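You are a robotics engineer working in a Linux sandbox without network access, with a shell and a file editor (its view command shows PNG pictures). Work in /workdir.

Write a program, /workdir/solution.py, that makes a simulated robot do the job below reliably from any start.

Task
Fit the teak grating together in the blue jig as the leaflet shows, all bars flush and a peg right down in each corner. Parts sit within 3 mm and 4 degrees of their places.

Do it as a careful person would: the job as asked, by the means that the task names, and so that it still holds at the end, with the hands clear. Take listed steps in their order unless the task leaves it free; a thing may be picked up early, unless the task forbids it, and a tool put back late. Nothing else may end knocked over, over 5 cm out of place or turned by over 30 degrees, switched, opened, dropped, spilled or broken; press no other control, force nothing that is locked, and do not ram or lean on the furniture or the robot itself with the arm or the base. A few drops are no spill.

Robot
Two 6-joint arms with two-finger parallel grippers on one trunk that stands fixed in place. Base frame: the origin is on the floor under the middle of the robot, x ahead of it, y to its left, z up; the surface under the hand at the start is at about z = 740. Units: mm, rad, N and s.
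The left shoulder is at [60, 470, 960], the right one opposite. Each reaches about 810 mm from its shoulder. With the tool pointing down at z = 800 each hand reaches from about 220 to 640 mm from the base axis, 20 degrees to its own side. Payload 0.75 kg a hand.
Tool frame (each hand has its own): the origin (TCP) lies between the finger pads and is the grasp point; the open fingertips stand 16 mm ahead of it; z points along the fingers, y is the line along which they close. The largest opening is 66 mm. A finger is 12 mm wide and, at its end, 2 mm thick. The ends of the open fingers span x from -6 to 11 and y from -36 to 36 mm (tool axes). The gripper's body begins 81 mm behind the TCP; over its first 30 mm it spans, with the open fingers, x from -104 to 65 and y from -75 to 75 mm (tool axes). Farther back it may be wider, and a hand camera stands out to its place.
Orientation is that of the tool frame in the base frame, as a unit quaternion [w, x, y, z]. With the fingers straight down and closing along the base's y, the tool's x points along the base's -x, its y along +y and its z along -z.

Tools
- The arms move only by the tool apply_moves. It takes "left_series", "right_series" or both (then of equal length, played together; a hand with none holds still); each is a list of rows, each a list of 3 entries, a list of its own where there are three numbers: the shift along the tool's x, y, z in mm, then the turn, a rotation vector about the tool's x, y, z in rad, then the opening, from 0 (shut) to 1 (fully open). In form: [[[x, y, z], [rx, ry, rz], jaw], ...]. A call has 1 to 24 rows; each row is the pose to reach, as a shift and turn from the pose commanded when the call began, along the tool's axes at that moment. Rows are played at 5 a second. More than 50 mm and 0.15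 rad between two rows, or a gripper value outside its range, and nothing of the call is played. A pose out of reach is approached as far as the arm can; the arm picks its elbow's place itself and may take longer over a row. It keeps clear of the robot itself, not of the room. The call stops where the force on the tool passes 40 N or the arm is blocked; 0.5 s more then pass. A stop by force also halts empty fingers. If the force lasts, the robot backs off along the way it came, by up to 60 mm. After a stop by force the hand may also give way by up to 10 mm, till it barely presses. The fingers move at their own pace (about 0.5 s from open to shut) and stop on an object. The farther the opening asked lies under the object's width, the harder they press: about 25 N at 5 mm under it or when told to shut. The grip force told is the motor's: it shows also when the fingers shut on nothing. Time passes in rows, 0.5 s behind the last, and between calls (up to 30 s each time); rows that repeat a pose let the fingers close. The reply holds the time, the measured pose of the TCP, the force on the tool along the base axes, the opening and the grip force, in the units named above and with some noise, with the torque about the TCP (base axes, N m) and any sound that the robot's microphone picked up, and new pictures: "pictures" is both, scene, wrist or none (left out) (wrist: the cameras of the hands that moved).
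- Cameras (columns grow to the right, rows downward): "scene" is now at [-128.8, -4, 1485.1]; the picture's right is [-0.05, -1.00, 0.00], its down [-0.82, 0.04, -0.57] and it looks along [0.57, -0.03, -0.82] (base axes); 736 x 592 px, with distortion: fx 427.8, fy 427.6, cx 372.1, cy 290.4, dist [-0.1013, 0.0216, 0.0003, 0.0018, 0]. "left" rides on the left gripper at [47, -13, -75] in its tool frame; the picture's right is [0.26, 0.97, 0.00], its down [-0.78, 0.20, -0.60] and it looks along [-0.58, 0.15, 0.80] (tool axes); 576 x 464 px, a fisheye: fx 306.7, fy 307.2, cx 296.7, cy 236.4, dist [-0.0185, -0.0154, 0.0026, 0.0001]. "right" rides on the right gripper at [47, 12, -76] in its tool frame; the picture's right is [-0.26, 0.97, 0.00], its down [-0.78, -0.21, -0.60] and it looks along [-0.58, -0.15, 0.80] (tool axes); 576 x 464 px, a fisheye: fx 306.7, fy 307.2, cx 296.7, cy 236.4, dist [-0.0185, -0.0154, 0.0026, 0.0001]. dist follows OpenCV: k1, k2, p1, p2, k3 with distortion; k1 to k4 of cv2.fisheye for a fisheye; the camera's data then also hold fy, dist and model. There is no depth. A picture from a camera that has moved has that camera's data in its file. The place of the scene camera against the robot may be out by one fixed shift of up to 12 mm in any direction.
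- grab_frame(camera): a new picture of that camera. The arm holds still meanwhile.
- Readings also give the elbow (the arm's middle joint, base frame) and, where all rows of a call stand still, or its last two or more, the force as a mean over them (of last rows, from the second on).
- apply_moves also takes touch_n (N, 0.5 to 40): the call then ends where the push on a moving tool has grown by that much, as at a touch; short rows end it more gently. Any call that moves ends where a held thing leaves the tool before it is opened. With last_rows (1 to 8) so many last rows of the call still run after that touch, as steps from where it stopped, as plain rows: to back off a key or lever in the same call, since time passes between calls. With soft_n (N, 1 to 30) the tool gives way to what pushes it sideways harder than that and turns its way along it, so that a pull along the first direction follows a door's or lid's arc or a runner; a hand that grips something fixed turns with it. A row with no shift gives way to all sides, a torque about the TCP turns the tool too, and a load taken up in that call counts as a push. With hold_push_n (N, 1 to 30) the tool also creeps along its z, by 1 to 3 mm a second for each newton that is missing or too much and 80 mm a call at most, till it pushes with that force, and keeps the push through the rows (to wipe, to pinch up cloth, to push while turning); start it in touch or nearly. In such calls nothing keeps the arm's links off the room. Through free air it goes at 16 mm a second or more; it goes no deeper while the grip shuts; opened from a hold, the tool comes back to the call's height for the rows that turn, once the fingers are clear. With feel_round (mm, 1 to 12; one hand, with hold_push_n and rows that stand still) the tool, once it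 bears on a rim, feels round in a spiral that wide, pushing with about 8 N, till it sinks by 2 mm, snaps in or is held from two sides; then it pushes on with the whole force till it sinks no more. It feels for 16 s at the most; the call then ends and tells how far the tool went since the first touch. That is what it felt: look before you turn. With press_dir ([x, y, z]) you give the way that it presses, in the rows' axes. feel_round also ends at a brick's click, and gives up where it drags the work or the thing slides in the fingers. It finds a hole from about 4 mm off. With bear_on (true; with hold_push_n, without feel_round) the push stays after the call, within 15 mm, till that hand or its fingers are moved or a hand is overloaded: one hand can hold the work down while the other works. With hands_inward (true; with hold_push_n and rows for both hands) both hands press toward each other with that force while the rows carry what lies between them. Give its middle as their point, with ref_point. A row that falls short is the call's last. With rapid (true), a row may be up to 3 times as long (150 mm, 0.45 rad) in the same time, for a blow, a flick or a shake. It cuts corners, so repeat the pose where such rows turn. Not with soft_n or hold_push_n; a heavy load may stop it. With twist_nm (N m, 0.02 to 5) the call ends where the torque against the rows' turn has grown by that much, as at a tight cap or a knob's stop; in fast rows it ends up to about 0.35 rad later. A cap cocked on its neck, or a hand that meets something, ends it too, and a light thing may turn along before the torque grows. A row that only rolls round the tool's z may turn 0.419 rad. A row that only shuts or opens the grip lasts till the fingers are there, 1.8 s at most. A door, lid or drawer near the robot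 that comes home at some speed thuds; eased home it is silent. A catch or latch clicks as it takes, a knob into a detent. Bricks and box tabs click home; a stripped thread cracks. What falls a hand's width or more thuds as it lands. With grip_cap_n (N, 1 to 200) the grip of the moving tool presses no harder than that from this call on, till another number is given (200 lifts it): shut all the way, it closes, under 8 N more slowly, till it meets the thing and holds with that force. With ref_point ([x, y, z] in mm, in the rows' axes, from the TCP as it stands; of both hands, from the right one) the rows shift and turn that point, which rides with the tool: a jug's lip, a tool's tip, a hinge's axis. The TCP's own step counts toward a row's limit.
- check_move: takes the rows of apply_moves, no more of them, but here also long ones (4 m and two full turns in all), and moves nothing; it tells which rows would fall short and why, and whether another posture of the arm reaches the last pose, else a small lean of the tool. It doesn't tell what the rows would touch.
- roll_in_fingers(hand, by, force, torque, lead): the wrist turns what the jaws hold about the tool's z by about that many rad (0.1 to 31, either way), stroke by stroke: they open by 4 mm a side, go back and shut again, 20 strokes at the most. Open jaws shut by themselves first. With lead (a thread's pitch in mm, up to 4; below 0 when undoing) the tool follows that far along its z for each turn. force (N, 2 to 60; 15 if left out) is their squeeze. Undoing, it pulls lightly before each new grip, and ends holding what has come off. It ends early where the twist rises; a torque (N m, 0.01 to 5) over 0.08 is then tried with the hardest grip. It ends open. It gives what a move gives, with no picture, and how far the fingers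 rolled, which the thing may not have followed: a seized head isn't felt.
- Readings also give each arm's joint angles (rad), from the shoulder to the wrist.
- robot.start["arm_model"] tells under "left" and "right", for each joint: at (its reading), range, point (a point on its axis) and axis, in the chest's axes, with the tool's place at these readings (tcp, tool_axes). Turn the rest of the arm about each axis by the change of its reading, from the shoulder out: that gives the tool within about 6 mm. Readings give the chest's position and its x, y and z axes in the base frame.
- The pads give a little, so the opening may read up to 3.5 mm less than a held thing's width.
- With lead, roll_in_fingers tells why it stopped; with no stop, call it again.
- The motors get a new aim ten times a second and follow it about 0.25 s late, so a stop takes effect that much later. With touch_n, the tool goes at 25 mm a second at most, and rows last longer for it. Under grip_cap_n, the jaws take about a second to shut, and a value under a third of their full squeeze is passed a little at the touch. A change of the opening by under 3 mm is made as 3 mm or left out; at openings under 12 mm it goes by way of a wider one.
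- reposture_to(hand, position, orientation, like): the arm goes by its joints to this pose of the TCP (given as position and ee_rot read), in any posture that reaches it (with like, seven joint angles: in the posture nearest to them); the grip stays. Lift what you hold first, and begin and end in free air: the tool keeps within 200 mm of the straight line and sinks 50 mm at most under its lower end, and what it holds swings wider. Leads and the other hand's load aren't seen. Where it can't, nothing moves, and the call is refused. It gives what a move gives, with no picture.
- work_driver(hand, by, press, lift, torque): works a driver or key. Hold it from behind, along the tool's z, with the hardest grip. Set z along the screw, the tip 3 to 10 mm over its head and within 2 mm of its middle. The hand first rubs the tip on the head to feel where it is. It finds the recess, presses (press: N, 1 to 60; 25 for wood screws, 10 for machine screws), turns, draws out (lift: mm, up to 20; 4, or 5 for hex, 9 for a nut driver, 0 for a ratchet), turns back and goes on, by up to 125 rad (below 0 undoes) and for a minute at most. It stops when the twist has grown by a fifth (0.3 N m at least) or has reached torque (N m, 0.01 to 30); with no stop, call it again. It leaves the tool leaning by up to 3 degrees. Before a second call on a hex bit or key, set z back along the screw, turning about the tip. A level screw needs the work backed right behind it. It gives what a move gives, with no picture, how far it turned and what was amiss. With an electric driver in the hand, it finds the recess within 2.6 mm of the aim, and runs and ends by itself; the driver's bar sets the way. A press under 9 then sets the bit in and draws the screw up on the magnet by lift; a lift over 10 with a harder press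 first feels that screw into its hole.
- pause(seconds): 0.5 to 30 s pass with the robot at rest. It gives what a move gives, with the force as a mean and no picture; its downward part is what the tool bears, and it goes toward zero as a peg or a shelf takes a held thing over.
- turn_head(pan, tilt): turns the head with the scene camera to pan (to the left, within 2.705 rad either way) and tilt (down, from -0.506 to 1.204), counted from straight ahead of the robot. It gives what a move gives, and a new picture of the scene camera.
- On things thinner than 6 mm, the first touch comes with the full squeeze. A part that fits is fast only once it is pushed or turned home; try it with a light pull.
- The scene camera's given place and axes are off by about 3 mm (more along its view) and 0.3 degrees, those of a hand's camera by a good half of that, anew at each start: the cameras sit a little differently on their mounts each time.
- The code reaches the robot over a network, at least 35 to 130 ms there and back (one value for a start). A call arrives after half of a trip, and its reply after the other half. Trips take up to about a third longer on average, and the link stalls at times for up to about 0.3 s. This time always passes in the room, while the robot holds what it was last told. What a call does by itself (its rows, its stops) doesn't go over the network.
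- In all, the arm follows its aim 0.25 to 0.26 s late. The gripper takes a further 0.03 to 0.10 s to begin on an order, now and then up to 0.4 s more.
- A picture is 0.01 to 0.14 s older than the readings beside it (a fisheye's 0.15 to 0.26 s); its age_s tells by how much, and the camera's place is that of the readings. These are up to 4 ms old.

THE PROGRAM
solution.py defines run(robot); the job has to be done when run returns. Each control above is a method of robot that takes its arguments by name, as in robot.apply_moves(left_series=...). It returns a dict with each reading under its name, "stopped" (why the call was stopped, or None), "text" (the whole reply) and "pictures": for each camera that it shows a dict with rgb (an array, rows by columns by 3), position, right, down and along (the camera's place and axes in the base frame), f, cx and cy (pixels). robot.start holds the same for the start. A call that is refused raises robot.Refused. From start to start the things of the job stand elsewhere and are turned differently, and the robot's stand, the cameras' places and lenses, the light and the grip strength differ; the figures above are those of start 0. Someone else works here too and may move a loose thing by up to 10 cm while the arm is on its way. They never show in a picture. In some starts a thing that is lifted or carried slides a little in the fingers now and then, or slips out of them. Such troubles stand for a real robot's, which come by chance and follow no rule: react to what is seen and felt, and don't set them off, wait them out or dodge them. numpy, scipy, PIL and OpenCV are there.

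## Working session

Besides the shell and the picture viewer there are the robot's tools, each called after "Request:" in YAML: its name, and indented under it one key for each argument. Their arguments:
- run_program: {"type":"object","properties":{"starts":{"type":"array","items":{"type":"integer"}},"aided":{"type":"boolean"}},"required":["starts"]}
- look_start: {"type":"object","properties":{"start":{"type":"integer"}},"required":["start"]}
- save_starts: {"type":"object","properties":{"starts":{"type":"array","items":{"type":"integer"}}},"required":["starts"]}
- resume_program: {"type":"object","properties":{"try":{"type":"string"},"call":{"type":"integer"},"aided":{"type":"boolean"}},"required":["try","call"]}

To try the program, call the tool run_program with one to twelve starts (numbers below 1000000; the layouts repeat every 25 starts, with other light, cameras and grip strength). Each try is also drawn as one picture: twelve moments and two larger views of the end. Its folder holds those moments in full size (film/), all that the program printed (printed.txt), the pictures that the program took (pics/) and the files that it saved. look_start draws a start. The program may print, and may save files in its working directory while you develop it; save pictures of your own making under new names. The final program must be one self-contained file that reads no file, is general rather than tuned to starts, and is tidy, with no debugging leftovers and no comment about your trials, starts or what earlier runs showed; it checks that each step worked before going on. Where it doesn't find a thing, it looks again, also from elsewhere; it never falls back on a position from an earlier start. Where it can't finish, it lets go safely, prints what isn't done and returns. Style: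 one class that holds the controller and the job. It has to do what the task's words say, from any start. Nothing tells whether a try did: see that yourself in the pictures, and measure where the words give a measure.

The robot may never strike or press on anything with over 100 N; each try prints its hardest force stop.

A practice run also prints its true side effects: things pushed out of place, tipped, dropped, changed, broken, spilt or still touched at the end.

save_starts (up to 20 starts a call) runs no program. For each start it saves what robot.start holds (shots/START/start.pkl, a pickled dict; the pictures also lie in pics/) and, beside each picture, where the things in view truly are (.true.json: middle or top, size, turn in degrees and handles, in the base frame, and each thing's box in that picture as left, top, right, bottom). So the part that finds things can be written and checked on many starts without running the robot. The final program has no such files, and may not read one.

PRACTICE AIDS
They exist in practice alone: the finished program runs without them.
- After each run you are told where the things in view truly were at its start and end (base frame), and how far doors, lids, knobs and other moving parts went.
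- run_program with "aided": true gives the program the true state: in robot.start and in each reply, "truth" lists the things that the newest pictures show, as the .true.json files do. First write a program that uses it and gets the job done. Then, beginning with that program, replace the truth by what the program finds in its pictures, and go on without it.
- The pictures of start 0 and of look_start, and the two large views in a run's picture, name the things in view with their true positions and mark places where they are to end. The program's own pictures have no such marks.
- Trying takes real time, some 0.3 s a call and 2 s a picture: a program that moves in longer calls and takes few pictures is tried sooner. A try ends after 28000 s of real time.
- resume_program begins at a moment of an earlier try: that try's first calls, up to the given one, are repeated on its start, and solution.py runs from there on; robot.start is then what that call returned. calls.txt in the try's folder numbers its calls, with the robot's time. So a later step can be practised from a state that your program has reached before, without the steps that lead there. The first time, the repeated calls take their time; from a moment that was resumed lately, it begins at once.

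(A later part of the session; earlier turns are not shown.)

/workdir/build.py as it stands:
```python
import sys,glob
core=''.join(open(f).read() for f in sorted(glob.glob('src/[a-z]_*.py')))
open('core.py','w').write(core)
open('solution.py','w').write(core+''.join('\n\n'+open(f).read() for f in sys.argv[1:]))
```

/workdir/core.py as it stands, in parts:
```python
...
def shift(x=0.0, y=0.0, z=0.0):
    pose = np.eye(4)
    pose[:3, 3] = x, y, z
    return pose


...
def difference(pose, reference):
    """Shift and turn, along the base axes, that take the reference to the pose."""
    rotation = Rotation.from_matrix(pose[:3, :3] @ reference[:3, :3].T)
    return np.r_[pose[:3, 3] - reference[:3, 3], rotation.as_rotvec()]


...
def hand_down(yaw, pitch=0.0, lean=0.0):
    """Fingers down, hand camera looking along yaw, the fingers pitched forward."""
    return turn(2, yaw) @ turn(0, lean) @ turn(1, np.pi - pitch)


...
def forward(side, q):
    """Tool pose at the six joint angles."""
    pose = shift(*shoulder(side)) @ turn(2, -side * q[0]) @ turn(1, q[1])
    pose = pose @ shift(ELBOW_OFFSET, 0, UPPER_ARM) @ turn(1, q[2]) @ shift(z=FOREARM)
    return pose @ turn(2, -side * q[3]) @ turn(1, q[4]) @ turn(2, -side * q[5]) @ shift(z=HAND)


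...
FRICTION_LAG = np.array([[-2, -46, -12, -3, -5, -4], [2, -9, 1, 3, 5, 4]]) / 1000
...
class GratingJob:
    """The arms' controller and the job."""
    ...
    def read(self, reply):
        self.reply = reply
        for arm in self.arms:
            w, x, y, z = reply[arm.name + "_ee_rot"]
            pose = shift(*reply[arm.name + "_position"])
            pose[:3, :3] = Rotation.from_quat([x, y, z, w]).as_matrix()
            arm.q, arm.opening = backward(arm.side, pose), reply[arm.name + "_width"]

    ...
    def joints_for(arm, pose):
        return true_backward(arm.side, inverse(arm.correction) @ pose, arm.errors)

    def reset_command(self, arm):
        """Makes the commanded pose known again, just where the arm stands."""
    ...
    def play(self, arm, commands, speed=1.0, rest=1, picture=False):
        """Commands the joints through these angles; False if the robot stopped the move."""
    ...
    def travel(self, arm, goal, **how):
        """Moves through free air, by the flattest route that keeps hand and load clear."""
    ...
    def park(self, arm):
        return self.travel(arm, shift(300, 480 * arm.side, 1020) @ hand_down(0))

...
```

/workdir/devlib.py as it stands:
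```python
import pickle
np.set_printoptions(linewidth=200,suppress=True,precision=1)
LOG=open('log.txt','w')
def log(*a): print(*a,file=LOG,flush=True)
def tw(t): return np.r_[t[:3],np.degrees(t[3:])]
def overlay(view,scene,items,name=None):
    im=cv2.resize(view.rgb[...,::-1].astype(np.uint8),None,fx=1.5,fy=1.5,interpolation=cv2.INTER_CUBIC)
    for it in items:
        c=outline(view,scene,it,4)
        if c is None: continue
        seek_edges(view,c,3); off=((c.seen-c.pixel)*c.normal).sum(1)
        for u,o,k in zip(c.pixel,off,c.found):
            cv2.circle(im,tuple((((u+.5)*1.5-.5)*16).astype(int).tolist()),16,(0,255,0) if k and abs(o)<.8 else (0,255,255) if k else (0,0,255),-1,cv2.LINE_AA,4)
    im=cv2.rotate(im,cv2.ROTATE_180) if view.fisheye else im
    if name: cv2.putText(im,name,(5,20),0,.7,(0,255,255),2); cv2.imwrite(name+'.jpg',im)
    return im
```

View /workdir/v/a.png

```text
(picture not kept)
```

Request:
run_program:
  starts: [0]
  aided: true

```text
start 0: the program ran to its end; ended at 137 s after 69 calls; force stops 0; side effects: none; picture: runs/011_start0/film.png
truly, at the start (base frame, mm): long frame rail middle [544.0, 458.0, 750.0], turned 178.0 degrees; long bearer middle [620.0, 349.0, 750.0], turned 20.0 degrees; long bearer middle [367.0, 254.0, 750.0], turned 80.0 degrees; long frame rail middle [566.0, 219.0, 750.0], turned 5.0 degrees; short frame rail middle [406.0, -381.0, 750.0], turned -91.0 degrees; cross slat middle [330.0, -278.0, 750.0], turned -89.0 degrees; cross slat middle [462.0, -420.0, 750.0], turned -93.0 degrees; cross slat middle [514.0, -415.0, 750.0], turned -90.0 degrees; cross slat middle [752.0, -430.0, 750.0], turned -46.0 degrees; short frame rail middle [573.0, -386.0, 750.0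], turned -85.0 degrees; oak peg middle [348.0, 15.0, 755.0], turned -90.0 degrees; oak peg middle [381.0, -53.0, 755.0], turned -30.0 degrees; oak peg middle [326.0, -124.0, 755.0], turned 51.0 degrees; oak peg middle [486.0, -279.0, 755.0], turned 47.0 degrees
truly, at the end (base frame, mm): long frame rail middle [544.0, 458.0, 750.0], turned 178.0 degrees; long bearer middle [620.0, 349.0, 750.0], turned 20.0 degrees; long bearer middle [367.0, 254.0, 750.0], turned 80.0 degrees; long frame rail middle [566.0, 219.0, 750.0], turned 5.0 degrees; short frame rail middle [406.0, -381.0, 750.0], turned -91.0 degrees; cross slat middle [330.0, -278.0, 750.0], turned -89.0 degrees; cross slat middle [462.0, -420.0, 750.0], turned -93.0 degrees; cross slat middle [514.0, -415.0, 750.0], turned -90.0 degrees; cross slat middle [752.0, -430.0, 750.0], turned -46.0 degrees; short frame rail middle [573.0, -386.0, 750.0], turned -85.0 degrees; oak peg middle [348.0, 15.0, 755.0], turned -90.0 degrees; oak peg middle [381.0, -53.0, 755.0], turned -30.0 degrees; oak peg middle [326.0, -124.0, 755.0], turned 51.0 degrees; oak peg middle [486.0, -279.0, 755.0], turned 47.0 degrees; grating leaflet middle [776.0, -81.0, 873.0], turned -83.0 degrees
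```

```bash
cd /workdir; cat runs/011*/log.txt
```

```text
mid [0.78, 0.66, 1.4, -0.27, 0.89, 0.94]
A [ 0.3 -7.  -3.3  2.   7.3 -1.4] [2.2 2.4 4.6 2.2 4.2 4.2] creep [-0.2 -0.4  3.7  1.6 -2.3 -2.5]
B [ 2.3 -6.2 -0.2  1.2  4.3  3. ] [1.4 3.2 6.4 1.4 4.  1.1] creep [0.3 0.3 1.3 0.1 1.3 0.2]
C [ 1.4 -6.7 -1.7  0.8  5.   0.9] [2.8 2.1 5.  1.8 4.5 2.7] creep [-0.4 -0.3  2.5  1.7 -1.  -1. ]
D [  3.1 -10.7   6.7   1.3   0.6   4.9] [ 2.7  5.4 12.5  2.3  9.1  4.6] creep [ 0.8  0.3  1.4 -1.9 -0.1 -0. ]
far [0.62, 1.32, 0.2, 0.5, 1.29, -1.01]
A [   2.2   83.2 -193.8    4.5   12.5    9.6] [ 1.5  4.  21.1  3.7 12.1  8. ] creep [ 0.2 -0.5  0.4 -0.1 -0.   0.3]
B [   1.9   80.7 -186.1    6.1    8.     7. ] [ 1.   4.8 15.2  3.3  7.8  3.4] creep [ 0.3 -1.7  4.5  0.3 -2.6 -1.1]
C [   2.9   83.3 -194.8    4.     9.1    9.6] [ 1.   4.3 18.1  2.8  8.5  3.6] creep [ 0.2 -2.6  5.8  0.4 -3.  -1.4]
D [   0.3   79.  -198.5    4.2   17.8   10.5] [ 1.6  4.3 32.5  3.4 15.8 10.1] creep [ 0.2 -5.3 11.9  1.  -6.3 -1.8]
```

```bash
cd /workdir && cat > dev3.py <<'E'
def run(robot):
    J=GratingJob(robot); L,a=J.arms; rng=np.random.default_rng(0); D=[]
    for b in J.arms: J.reset_command(b); J.park(b)
    def rec(tag): D.append((tag,a.command.copy(),a.q.copy(),{k:v for k,v in J.reply.items() if k.startswith('right') or k=='time_s'}))
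    for name,P in(('mid',shift(470,-120,830)@hand_down(0,.3)),('far',shift(500,-20,830)@hand_down(1.57,.6))):
        J.travel(a,P); q0=J.joints_for(a,P); c=q0+FRICTION_LAG[1]
        for k in range(8): J.play(a,[a.command],rest=0); rec(name+' still')
        for k in range(6):
            b=c-(FRICTION_LAG[1]-FRICTION_LAG[0])-.015
            J.play(a,[b,b]+[b+(c-b)*(i+1)/3 for i in range(3)],rest=2); rec(name+' repeat')
        for j in (0,1,2,4,5):
            for k in range(10):
                J.play(a,[a.command+np.eye(6)[j]*.002],rest=1); rec(name+f' step{j}')
        for k in range(14):
            J.play(a,[a.command-np.eye(6)[2]*.002],rest=1); rec(name+f' back2')
    pickle.dump(D,open('D.pkl','wb'))
    print(robot.start['pictures']['left']['right'].tolist(),robot.start['pictures']['left']['position'].tolist())
E
python build.py devlib.py dev3.py
```

```text
(no output)
```

Request:
run_program:
  starts: [0]
  aided: true

```text
start 0: the program ran to its end; ended at 179 s after 162 calls; force stops 0; side effects: none; picture: runs/012_start0/film.png
truly, at the start (base frame, mm): long frame rail middle [544.0, 458.0, 750.0], turned 178.0 degrees; long bearer middle [620.0, 349.0, 750.0], turned 20.0 degrees; long bearer middle [367.0, 254.0, 750.0], turned 80.0 degrees; long frame rail middle [566.0, 219.0, 750.0], turned 5.0 degrees; short frame rail middle [406.0, -381.0, 750.0], turned -91.0 degrees; cross slat middle [330.0, -278.0, 750.0], turned -89.0 degrees; cross slat middle [462.0, -420.0, 750.0], turned -93.0 degrees; cross slat middle [514.0, -415.0, 750.0], turned -90.0 degrees; cross slat middle [752.0, -430.0, 750.0], turned -46.0 degrees; short frame rail middle [573.0, -386.0, 750.0], turned -85.0 degrees; oak peg middle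 [348.0, 15.0, 755.0], turned -90.0 degrees; oak peg middle [381.0, -53.0, 755.0], turned -30.0 degrees; oak peg middle [326.0, -124.0, 755.0], turned 51.0 degrees; oak peg middle [486.0, -279.0, 755.0], turned 47.0 degrees
truly, at the end (base frame, mm): long frame rail middle [544.0, 458.0, 750.0], turned 178.0 degrees; long bearer middle [620.0, 349.0, 750.0], turned 20.0 degrees; long bearer middle [367.0, 254.0, 750.0], turned 80.0 degrees; long frame rail middle [566.0, 219.0, 750.0], turned 5.0 degrees; short frame rail middle [406.0, -381.0, 750.0], turned -91.0 degrees; cross slat middle [330.0, -278.0, 750.0], turned -89.0 degrees; cross slat middle [462.0, -420.0, 750.0], turned -93.0 degrees; cross slat middle [514.0, -415.0, 750.0], turned -90.0 degrees; cross slat middle [752.0, -430.0, 750.0], turned -46.0 degrees; short frame rail middle [573.0, -386.0, 750.0], turned -85.0 degrees; oak peg middle [348.0, 15.0, 755.0], turned -90.0 degrees; oak peg middle [381.0, -53.0, 755.0], turned -30.0 degrees; oak peg middle [326.0, -124.0, 755.0], turned 51.0 degrees; oak peg middle [486.0, -279.0, 755.0], turned 47.0 degrees; grating leaflet middle [776.0, -81.0, 873.0], turned -83.0 degrees
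[-0.2543, 0.967, 0.0107] [231.2, 71.3, 1135.3]
```

```bash
cd /workdir; cat > t10.py <<'E'
from core import *
import pickle,glob
np.set_printoptions(linewidth=220,suppress=True,precision=1)
D=pickle.load(open(glob.glob('runs/012*/D.pkl')[0],'rb'))
from itertools import groupby
for tag,g in groupby(D,key=lambda d:d[0]):
    g=list(g); C=np.array([d[1] for d in g]); Q=np.array([d[2] for d in g]); Jr=np.array([np.delete(d[3]['right_joint angles'],2) for d in g]); P=np.array([d[3]['right_position'] for d in g]); R=np.array([d[3]['right_ee_rot'] for d in g])
    print(tag,Q[0].round(2).tolist() if 'still' in tag else '')
    if 'still' in tag or 'repeat' in tag:
        print('  pos std',P.std(0).round(2).tolist(),'quat std',(R.std(0)*1000),'ikq std',Q.std(0)*1000,'joint std',Jr.std(0)*1000, 'ik-joint',(Q-Jr).mean(0)*1000)
    else:
        j=int(tag[-1]); print('  joint',(Jr[:,j]-C[0,j])*1000,'\n  ik   ',(Q[:,j]-C[0,j])*1000,'\n  dpos ',np.linalg.norm(np.diff(P,axis=0),axis=1), 'others',np.ptp(Jr,axis=0)*1000)
E
python t10.py
```

```text
mid still [0.78, 0.66, 1.4, -0.27, 0.89, 0.94]
  pos std [0.05, 0.1, 0.14] quat std [0.  0.  0.  0.4] ikq std [0.3 0.7 0.9 0.7 0.9 0.6] joint std [0.3 1.  0.7 0.7 0.  0. ] ik-joint [ 0.4 -2.   2.3 -1.7 -1.3  2.6]
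mid repeat 
  pos std [0.51, 1.0, 1.48] quat std [0.5 0.6 0.  1.5] ikq std [1.9 5.4 6.  2.1 4.1 2. ] joint std [1.8 4.9 5.4 2.5 2.8 2.9] ik-joint [ 0.1 -2.5  3.2 -1.5 -1.6  2. ]
mid step0 
  joint [-3. -3.  1.  4.  6.  8. 10. 11. 13. 15.] 
  ik    [-2.7 -2.5  1.5  4.4  5.9  8.2 10.  10.7 13.  15. ] 
  dpos  [0.2 2.1 1.5 1.1 1.2 0.9 0.4 1.3 0.8] others [18.  2.  2.  0.  0.  5.]
mid step1 
  joint [11.2 11.2 11.2 11.2 18.2 19.2 21.2 21.2 21.2 21.2] 
  ik    [ 9.7  8.4  9.3  9.9 16.6 18.2 20.6 21.5 21.7 21.4] 
  dpos  [0.5 1.4 0.5 3.9 1.3 0.7 0.6 0.2 1.3] others [ 0. 10.  9.  2. 10.  1.]
mid step2 
  joint [ 9.3  9.3  9.3 12.3 12.3 17.3 19.3 19.3 21.3 21.3] 
  ik    [ 9.5 10.4 10.9 13.8 15.2 19.7 21.9 22.2 22.4 23. ] 
  dpos  [0.3 1.3 1.5 0.4 2.4 0.5 1.5 0.4 1.2] others [ 0.  3. 12.  9.  5.  6.]
mid step4 
  joint [-4. -4.  0.  1.  1. 14. 12. 12. 12. 14.] 
  ik    [-4.7 -5.3 -0.2 -0.9 -1.9 12.5 12.6 12.4 12.5 12.3] 
  dpos  [0.2 1.  0.7 0.3 3.1 0.1 0.1 1.  0.1] others [ 3.  2.  2.  5. 18.  5.]
mid step5 
  joint [-1. -1.  4.  4.  4.  4.  4.  6.  6.  6.] 
  ik    [ 1.1 -1.1  3.6  3.6  3.7  7.9  7.8  7.8  7.9  7.7] 
  dpos  [0.1 0.4 0.  0.1 0.7 0.1 0.6 0.2 0.1] others [0. 2. 2. 4. 7. 7.]
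mid back2 
  joint [  3.3   3.3   3.3   0.3   0.3  -1.7  -6.7  -6.7  -8.7 -13.7 -15.7 -20.7 -22.7 -22.7] 
  ik    [  5.6   7.3   6.1   3.    2.9   1.1  -3.6  -4.8  -6.2 -12.3 -11.1 -17.4 -18.7 -19.5] 
  dpos  [0.3 0.2 1.3 0.1 0.3 2.3 0.2 0.3 2.5 0.3 2.4 0.2 0.2] others [ 1.  1. 26.  4.  3.  8.]
far still [0.66, 0.9, 1.02, 0.59, 0.92, -1.21]
  pos std [0.24, 0.1, 0.07] quat std [0.5 0.  0.  0.5] ikq std [0.7 0.4 0.5 1.8 0.5 1.7] joint std [0.9 1.  1.  0.  0.  0. ] ik-joint [ 0.8 -2.5  2.4  0.2 -1.3 -0.1]
far repeat 
  pos std [1.38, 0.81, 1.3] quat std [154.4 503.4 504.  155. ] ikq std [1.8 2.1 6.8 1.6 3.9 4.2] joint std [1.5 2.3 6.8 1.7 3.  3.1] ik-joint [ 0.2 -2.1  2.1  1.2 -1.1  0.6]
far step0 
  joint [-4. -2.  0.  3.  5.  9.  9.  9. 14. 16.] 
  ik    [-3.1 -2.   0.2  3.1  5.2  7.9  7.5  8.8 12.8 15.7] 
  dpos  [0.7 1.4 2.1 1.7 1.5 0.8 1.2 2.3 1.7] others [20.  4.  5.  7.  0. 10.]
far step1 
  joint [11.7 12.7 12.7 12.7 14.7 16.7 19.7 21.7 23.7 25.7] 
  ik    [10.7 11.3 10.7 11.4 12.6 13.6 17.2 18.2 20.9 23.9] 
  dpos  [0.4 0.5 0.3 1.5 0.2 3.4 0.3 1.4 1. ] others [ 0. 14.  1.  4.  5.  6.]
far step2 
  joint [ 1.6  2.6  9.6  9.6 11.6 16.6 14.6 14.6 14.6 14.6] 
  ik    [ 3.4  4.6 13.  11.3 13.3 19.6 19.7 18.5 18.  19.2] 
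  dpos  [0.3 3.1 0.3 0.9 2.  1.3 0.2 0.1 1.4] others [ 0.  3. 15.  5.  8.  3.]
far step4 
  joint [ 7.6  7.6  7.6  5.6  5.6  5.6 10.6 10.6 10.6 10.6] 
  ik    [ 3.1  5.9  6.   8.1  5.4  4.5 11.4  9.5 11.8  8.2] 
  dpos  [0.2 0.2 0.2 0.9 2.3 0.5 0.3 2.3 0.4] others [ 2.  4.  9.  7.  5. 12.]
far step5 
  joint [ 1.1  1.1  1.1  8.1  8.1  8.1  8.1 12.1 12.1 13.1] 
  ik    [-0.4 -0.2  0.2  4.   4.3  4.2  5.9  9.2  9.3 11.3] 
  dpos  [0.1 0.1 0.1 0.1 0.1 0.2 0.  0.1 0.1] others [ 0.  1.  2.  0.  0. 12.]
far back2 
  joint [  5.6   4.6   2.6  -8.4  -9.4 -11.4 -14.4 -14.4 -16.4 -16.4 -18.4 -18.4 -21.4 -27.4] 
  ik    [  6.6   9.5   7.7  -5.6  -9.2  -8.2 -11.  -11.  -16.  -14.9 -14.4 -15.6 -20.9 -25.5] 
  dpos  [0.  0.7 3.3 0.6 0.5 2.  0.  0.4 0.9 0.4 0.1 1.3 2. ] others [ 2.  2. 33.  5. 14. 11.]
```

```bash
cd /workdir; cat > t10.py <<'E'
from core import *
import pickle,glob
np.set_printoptions(linewidth=220,suppress=True,precision=1)
D=pickle.load(open(glob.glob('runs/012*/D.pkl')[0],'rb'))
for tag,c,q,o in D:
    if tag in('mid repeat','far repeat','mid step4','far back2'):
        jr=np.delete(o['right_joint angles'],2)
        print(tag,((jr-c)*1000).round(0),(difference(forward(-1,q),forward(-1,c))*[1,1,1,1e3,1e3,1e3]),o['right_force'])
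E
python t10.py
```

```text
mid repeat [-4. 13. -2.  3. -7. -8.] [ 0.7 -1.3 -5.7 -2.6  3.7  2.7] [2.2, 0.4, 3.5]
mid repeat [ 1. 13. -7. -2.  2. -1.] [-0.3  0.  -5.  -8.8  3.7  3.8] [-2.2, -1.9, 1.1]
mid repeat [-4. -1. 11.  5. -5. -8.] [-0.8 -3.3 -2.2 -0.6  3.7  3. ] [2.2, 1.7, 3.6]
mid repeat [-2.  4. -2.  3. -2. -5.] [ 0.5 -1.1 -1.7 -2.3  1.7  0.7] [1.3, 0.9, 2.0]
mid repeat [ -4.   6.   0.   3.  -4. -10.] [ 0.4 -1.6 -2.4 -0.6  1.7  3. ] [0.6, 1.7, 3.0]
mid repeat [-2.  7.  0. -1. -2. -5.] [ 0.1 -2.1 -3.6 -6.5  3.7  2.1] [2.1, 1.4, 3.4]
mid step4 [-0.  8.  3.  3. -4.  2.] [-1.8 -1.5 -5.4 -2.9  8.8 -3.2] [-0.5, 0.6, 1.3]
mid step4 [-0.  8.  3.  3. -6.  2.] [-1.7 -1.2 -5.5 -1.3  7.6 -2.7] [0.7, 1.4, 1.6]
mid step4 [-0. 10.  5. -2. -4.  4.] [-1.4 -1.8 -5.8 -7.7  4.4 -3.3] [-1.7, -2.8, 1.8]
mid step4 [ 2. 10.  5. -2. -5.  6.] [-1.7 -1.2 -6.  -6.1  3.3 -2.9] [0.3, -0.8, 0.6]
mid step4 [ 2. 10.  5. -2. -7.  6.] [-1.5 -1.1 -6.2 -4.5  2.1 -2.4] [2.5, 0.9, 1.6]
mid step4 [ 2. 10.  5.  1.  4.  2.] [ -3.5  -2.7  -6.9 -13.2  13.1  -1.5] [-1.8, -2.7, 1.0]
mid step4 [ 2. 10.  5.  1.  0.  2.] [ -3.3  -2.4  -7.  -11.3  11.9  -3. ] [-2.5, -1.7, 2.2]
mid step4 [ 2. 10.  5.  1. -2.  2.] [-3.1 -2.1 -7.  -9.8 10.8 -2.6] [-2.3, -2.1, 1.4]
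mid step4 [-1. 10.  5.  1. -4.  1.] [-2.2 -2.5 -6.7 -8.2  9.6 -2.1] [-4.3, -4.7, 1.4]
mid step4 [-1. 10.  5.  1. -4.  1.] [-1.9 -2.1 -6.7 -6.6  8.5 -1.6] [-1.4, -1.1, 0.5]
far repeat [ 0. 10.  5. -9. -7.  1.] [ -0.6  -2.   -7.5 -11.1  -0.7  -2.2] [1.8, 1.1, 1.8]
far repeat [ 0.  5. 14. -5. -6.  1.] [ -2.2  -2.4  -7.1 -12.4   6.9  -2.8] [2.3, 2.2, 2.5]
far repeat [ 0.  8.  2. -9. -4.  5.] [  0.3  -1.8  -5.3 -11.1   2.9  -4.1] [-3.4, -2.3, 2.3]
far repeat [ -3.   7.   5. -10.  -0.  -2.] [  0.3  -4.1  -6.  -12.8   3.    0.4] [2.0, 1.5, 2.9]
far repeat [-3. 12. -9. -9. -0.  0.] [ 2.4 -1.7 -3.9 -7.  -2.  -2.7] [0.8, 0.7, 3.0]
far repeat [-3.  7.  2. -7. -0. -5.] [ 0.6 -2.7 -4.5 -7.9 -1.9  1.8] [1.7, 1.9, 3.2]
far back2 [ 1. 16.  6. -7. -0. -3.] [ -3.4  -3.3 -11.6 -17.9  12.7   7.4] [-5.5, -4.7, 0.3]
far back2 [ 1. 16.  7. -7.  2. -3.] [ -3.9  -3.6 -12.2 -17.8  12.9   7. ] [-4.8, -4.4, 1.3]
far back2 [ 1. 16.  7. -7.  6. -1.] [ -4.5  -3.8 -12.3 -20.5  16.6   4.7] [-10.0, -7.7, 0.5]
far back2 [ 1. 16. -2. -9. 11.  4.] [ -3.4  -3.  -10.3 -18.6  17.8   6. ] [-4.0, -2.8, 1.8]
far back2 [ 1. 16. -1. -9. 11.  4.] [ -3.6  -3.1 -10.6 -19.9  19.3   6. ] [-2.3, -1.7, 1.0]
far back2 [  1.  16.  -1. -10.  11.   4.] [ -3.7  -3.3 -10.9 -21.1  18.2   5.1] [-11.4, -7.4, 1.0]
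far back2 [  1.  18.  -2. -10.   9.   8.] [ -2.7  -2.9 -10.2 -18.4  16.5   1.1] [-1.1, -0.6, 1.9]
far back2 [  1.  18.  -0. -10.   9.   8.] [ -3.1  -3.3 -10.9 -19.6  18.    1.1] [-5.1, -3.8, 0.7]
far back2 [ -1.  18.  -0. -12.   9.   8.] [ -3.3  -3.7 -11.4 -23.6  18.8   3.9] [-10.4, -7.9, 1.4]
far back2 [-1. 18.  2. -7.  9.  1.] [ -3.8  -3.3 -11.6 -18.9  20.    5.1] [-1.1, -0.6, 1.4]
far back2 [-1. 18.  2. -7.  9.  1.] [ -3.9  -3.5 -12.  -18.8  20.2   4.6] [-10.2, -8.1, 0.9]
far back2 [-1. 18.  4. -7.  9.  1.] [ -4.3  -3.8 -12.7 -20.1  21.7   4.6] [-0.6, 0.6, 0.9]
far back2 [-1. 18.  3. -7. 13.  2.] [ -4.5  -3.6 -12.1 -21.3  22.5   7.3] [-9.6, -6.9, 0.0]
far back2 [-1. 18. -1. -7. 14.  4.] [ -3.9  -3.6 -11.1 -20.8  23.1   5.6] [-11.0, -9.4, 1.0]
```

```bash
cd /workdir && cat > dev3.py <<'E'
def run(robot):
    J=GratingJob(robot); L,a=J.arms; rng=np.random.default_rng(0); D=[]
    for b in J.arms: J.reset_command(b); J.park(b)
    def rec(tag): D.append((tag,a.command.copy(),a.q.copy(),{k:v for k,v in J.reply.items() if k.startswith('right') or k=='time_s'}))
    def rp(c):
        a.command=c; pose=forward(a.side,c); x,y,z,w=Rotation.from_matrix(pose[:3,:3]).as_quat().tolist()
        J.read(robot.reposture_to(hand=a.name,position=pose[:3,3].tolist(),orientation=[w,x,y,z],like=np.insert(c,2,0).tolist()))
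    for name,P in(('far',shift(500,-20,830)@hand_down(1.57,.6)),):
        J.travel(a,P); q0=J.joints_for(a,P); c=q0+FRICTION_LAG[1]
        for k in range(6):
            b=c-(FRICTION_LAG[1]-FRICTION_LAG[0])-.015
            rp(b); rp(c); rec(name+' repeat')
        for j in (0,1,2,4,5):
            for k in range(10):
                rp(a.command+np.eye(6)[j]*.002); rec(name+f' step{j}')
        for k in range(14):
            rp(a.command-np.eye(6)[2]*.002); rec(name+f' back2')
        for k in range(10):
            J.play(a,[a.command+np.eye(6)[2]*.002],rest=6); rec(name+f' long2')
    pickle.dump(D,open('D.pkl','wb')); print(J.reply['text'])
E
python build.py devlib.py dev3.py; cat > t10.py <<'E'
from core import *
import pickle,glob,sys
np.set_printoptions(linewidth=220,suppress=True,precision=1)
D=pickle.load(open(sorted(glob.glob('runs/*/D.pkl'))[-1],'rb'))
from itertools import groupby
for tag,g in groupby(D,key=lambda d:d[0]):
    g=list(g); C=np.array([d[1] for d in g]); Q=np.array([d[2] for d in g]); Jr=np.array([np.delete(d[3]['right_joint angles'],2) for d in g]); P=np.array([d[3]['right_position'] for d in g]); F=np.array([d[3]['right_force'] for d in g])
    print(tag,'dt',round(g[1][3]['time_s']-g[0][3]['time_s'],1))
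    if 'repeat' in tag: print('  pos std',P.std(0).round(2).tolist(),'joint std',Jr.std(0)*1000,'lag',(C-Jr).mean(0)*1000)
    else:
        j=int(tag[-1]); print('  joint',(Jr[:,j]-C[0,j])*1000,'\n  dpos ',np.linalg.norm(np.diff(P,axis=0),axis=1), 'others',np.ptp(Jr,axis=0)*1000,'\n  Fx',F[:,0])
E
```

```text
(no output)
```

Request:
run_program:
  starts: [0]
  aided: true

```text
start 0: the program ran to its end; ended at 94 s after 92 calls; force stops 0; side effects: none; picture: runs/013_start0/film.png
truly, at the start (base frame, mm): long frame rail middle [544.0, 458.0, 750.0], turned 178.0 degrees; long bearer middle [620.0, 349.0, 750.0], turned 20.0 degrees; long bearer middle [367.0, 254.0, 750.0], turned 80.0 degrees; long frame rail middle [566.0, 219.0, 750.0], turned 5.0 degrees; short frame rail middle [406.0, -381.0, 750.0], turned -91.0 degrees; cross slat middle [330.0, -278.0, 750.0], turned -89.0 degrees; cross slat middle [462.0, -420.0, 750.0], turned -93.0 degrees; cross slat middle [514.0, -415.0, 750.0], turned -90.0 degrees; cross slat middle [752.0, -430.0, 750.0], turned -46.0 degrees; short frame rail middle [573.0, -386.0, 750.0], turned -85.0 degrees; oak peg middle [348.0, 15.0, 755.0], turned -90.0 degrees; oak peg middle [381.0, -53.0, 755.0], turned -30.0 degrees; oak peg middle [326.0, -124.0, 755.0], turned 51.0 degrees; oak peg middle [486.0, -279.0, 755.0], turned 47.0 degrees
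truly, at the end (base frame, mm): long frame rail middle [544.0, 458.0, 750.0], turned 178.0 degrees; long bearer middle [620.0, 349.0, 750.0], turned 20.0 degrees; long bearer middle [367.0, 254.0, 750.0], turned 80.0 degrees; long frame rail middle [566.0, 219.0, 750.0], turned 5.0 degrees; short frame rail middle [406.0, -381.0, 750.0], turned -91.0 degrees; cross slat middle [330.0, -278.0, 750.0], turned -89.0 degrees; cross slat middle [462.0, -420.0, 750.0], turned -93.0 degrees; cross slat middle [514.0, -415.0, 750.0], turned -90.0 degrees; cross slat middle [752.0, -430.0, 750.0], turned -46.0 degrees; short frame rail middle [573.0, -386.0, 750.0], turned -85.0 degrees; oak peg middle [348.0, 15.0, 755.0], turned -90.0 degrees; oak peg middle [381.0, -53.0, 755.0], turned -30.0 degrees; oak peg middle [326.0, -124.0, 755.0], turned 51.0 degrees; oak peg middle [486.0, -279.0, 755.0], turned 47.0 degrees; grating leaflet middle [776.0, -81.0, 873.0], turned -83.0 degrees
time_s: 94.0
left_position: [296.2, 479.1, 1029.0]
left_ee_rot: [0.017, -0.001, 1.0, 0.001]
left_force: [0.7, 0.4, -0.4]
left_mean force: [0.81, -0.12, -0.07]
left_ft_torque: [-0.01, -0.03, -0.01]
left_width: 65.9
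left_gripper_force: 0.1
left_joint angles: [-0.038, -0.422, 0.0, 2.091, 0.0, 1.442, -0.037]
left_elbow: [-9.1, 467.1, 1258.1]
right_position: [478.8, -18.3, 803.8]
right_ee_rot: [0.17, -0.676, 0.683, 0.219]
right_force: [-2.5, -1.6, 1.2]
right_mean force: [-2.56, -2.06, 1.03]
right_ft_torque: [-0.04, -0.02, 0.03]
right_width: 65.9
right_gripper_force: 0.1
right_joint angles: [0.675, 0.935, 0.0, 1.035, 0.593, 0.941, -1.187]
right_elbow: [276.0, -296.9, 1089.9]
right joints allow a turn about the tool's z of: [4.189, -1.745]
chest position: [0.0, -0.2, 960.0]
chest axes: [[1.0, 0.0, 0.0], [0.0, 1.0, 0.0], [0.0, 0.0, 1.0]]
head pan, tilt: [-0.051, 0.969]
```

```bash
cd /workdir; python t10.py
```

```text
far repeat dt 1.6
  pos std [0.36, 0.19, 0.16] joint std [0.4 1.7 3.8 2.7 2.9 5.1] lag [ 2.1 -8.5  2.4  6.6  4.2  3.5]
far step0 dt 0.7
  joint [-2.  0.  2.  5.  7.  9. 10. 10. 12. 16.] 
  dpos  [2.3 0.7 1.9 1.5 1.3 1.1 0.2 1.7 1.8] others [18.  4.  7.  5.  4. 12.] 
  Fx [ 2.3 -2.2 -1.3  1.9 -1.1 -5.1 -4.6  0.4  3.3  5.4]
far step1 dt 0.7
  joint [11.7 11.7 11.7 11.7 18.7 18.7 19.7 21.7 21.7 23.7] 
  dpos  [0.2 0.3 0.3 4.  0.4 1.  1.  0.5 1.2] others [ 1. 12.  4.  5.  4.  3.] 
  Fx [-10.6  -0.6   1.1   0.1  -9.6  -1.7  -1.3  -4.4  -1.1   2.8]
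far step2 dt 0.7
  joint [ 6.6  6.6  6.6  6.6  7.6  9.6  9.6 11.6 20.6 20.6] 
  dpos  [0.4 0.1 0.3 0.3 2.3 0.2 0.2 3.9 0.4] others [ 0.  4. 14.  3.  2.  5.] 
  Fx [-9.  -7.4  1.3  1.7  3.6 -6.3 -1.1 -1.5  1.1 -5.8]
far step4 dt 0.7
  joint [-2.4 -2.4  0.6  0.6  0.6  0.6  0.6 12.6 12.6 12.6] 
  dpos  [0.5 0.9 0.1 0.4 1.2 0.3 2.  0.2 0.1] others [ 0.  1.  6.  5. 15.  5.] 
  Fx [  3.9  -1.7 -10.1   4.6   4.1   4.2   3.7  -8.   -5.9  -5.7]
far step5 dt 0.8
  joint [-1.9 -1.9 -1.9 -1.9  1.1  3.1  8.1  8.1  8.1  8.1] 
  dpos  [0.1 0.  0.1 1.3 0.  0.1 0.  0.  0.1] others [ 0.  0.  2.  2.  2. 10.] 
  Fx [-6.5 -6.2 -6.1 -5.5 -1.4 -3.3 -4.2 -3.8 -5.  -5. ]
far back2 dt 0.8
  joint [  9.6   7.6   5.6  -4.4 -11.4  -8.4  -6.4  -8.4  -8.4  -8.4 -14.4 -16.4 -18.4 -20.4] 
  dpos  [0.5 0.3 3.8 2.3 1.6 0.2 0.1 1.  0.2 3.  0.8 0.3 0.4] others [ 0.  4. 30.  5. 12. 12.] 
  Fx [ -5.3 -10.1 -10.3 -11.9 -11.3   5.5  -2.6  -4.   -6.3  -9.8 -10.7 -11.2 -10.4 -11.2]
far long2 dt 2.0
  joint [ 2.6  2.6  3.6  5.6  9.6 12.6 12.6 14.6 19.6 19.6] 
  dpos  [0.1 1.  0.5 1.7 1.2 0.3 0.4 2.7 1.8] others [ 0.  1. 17. 13.  7. 14.] 
  Fx [-5.2 -5.8  1.2  1.5  5.2 -5.1  1.9  2.3  2.2 -2.5]
```

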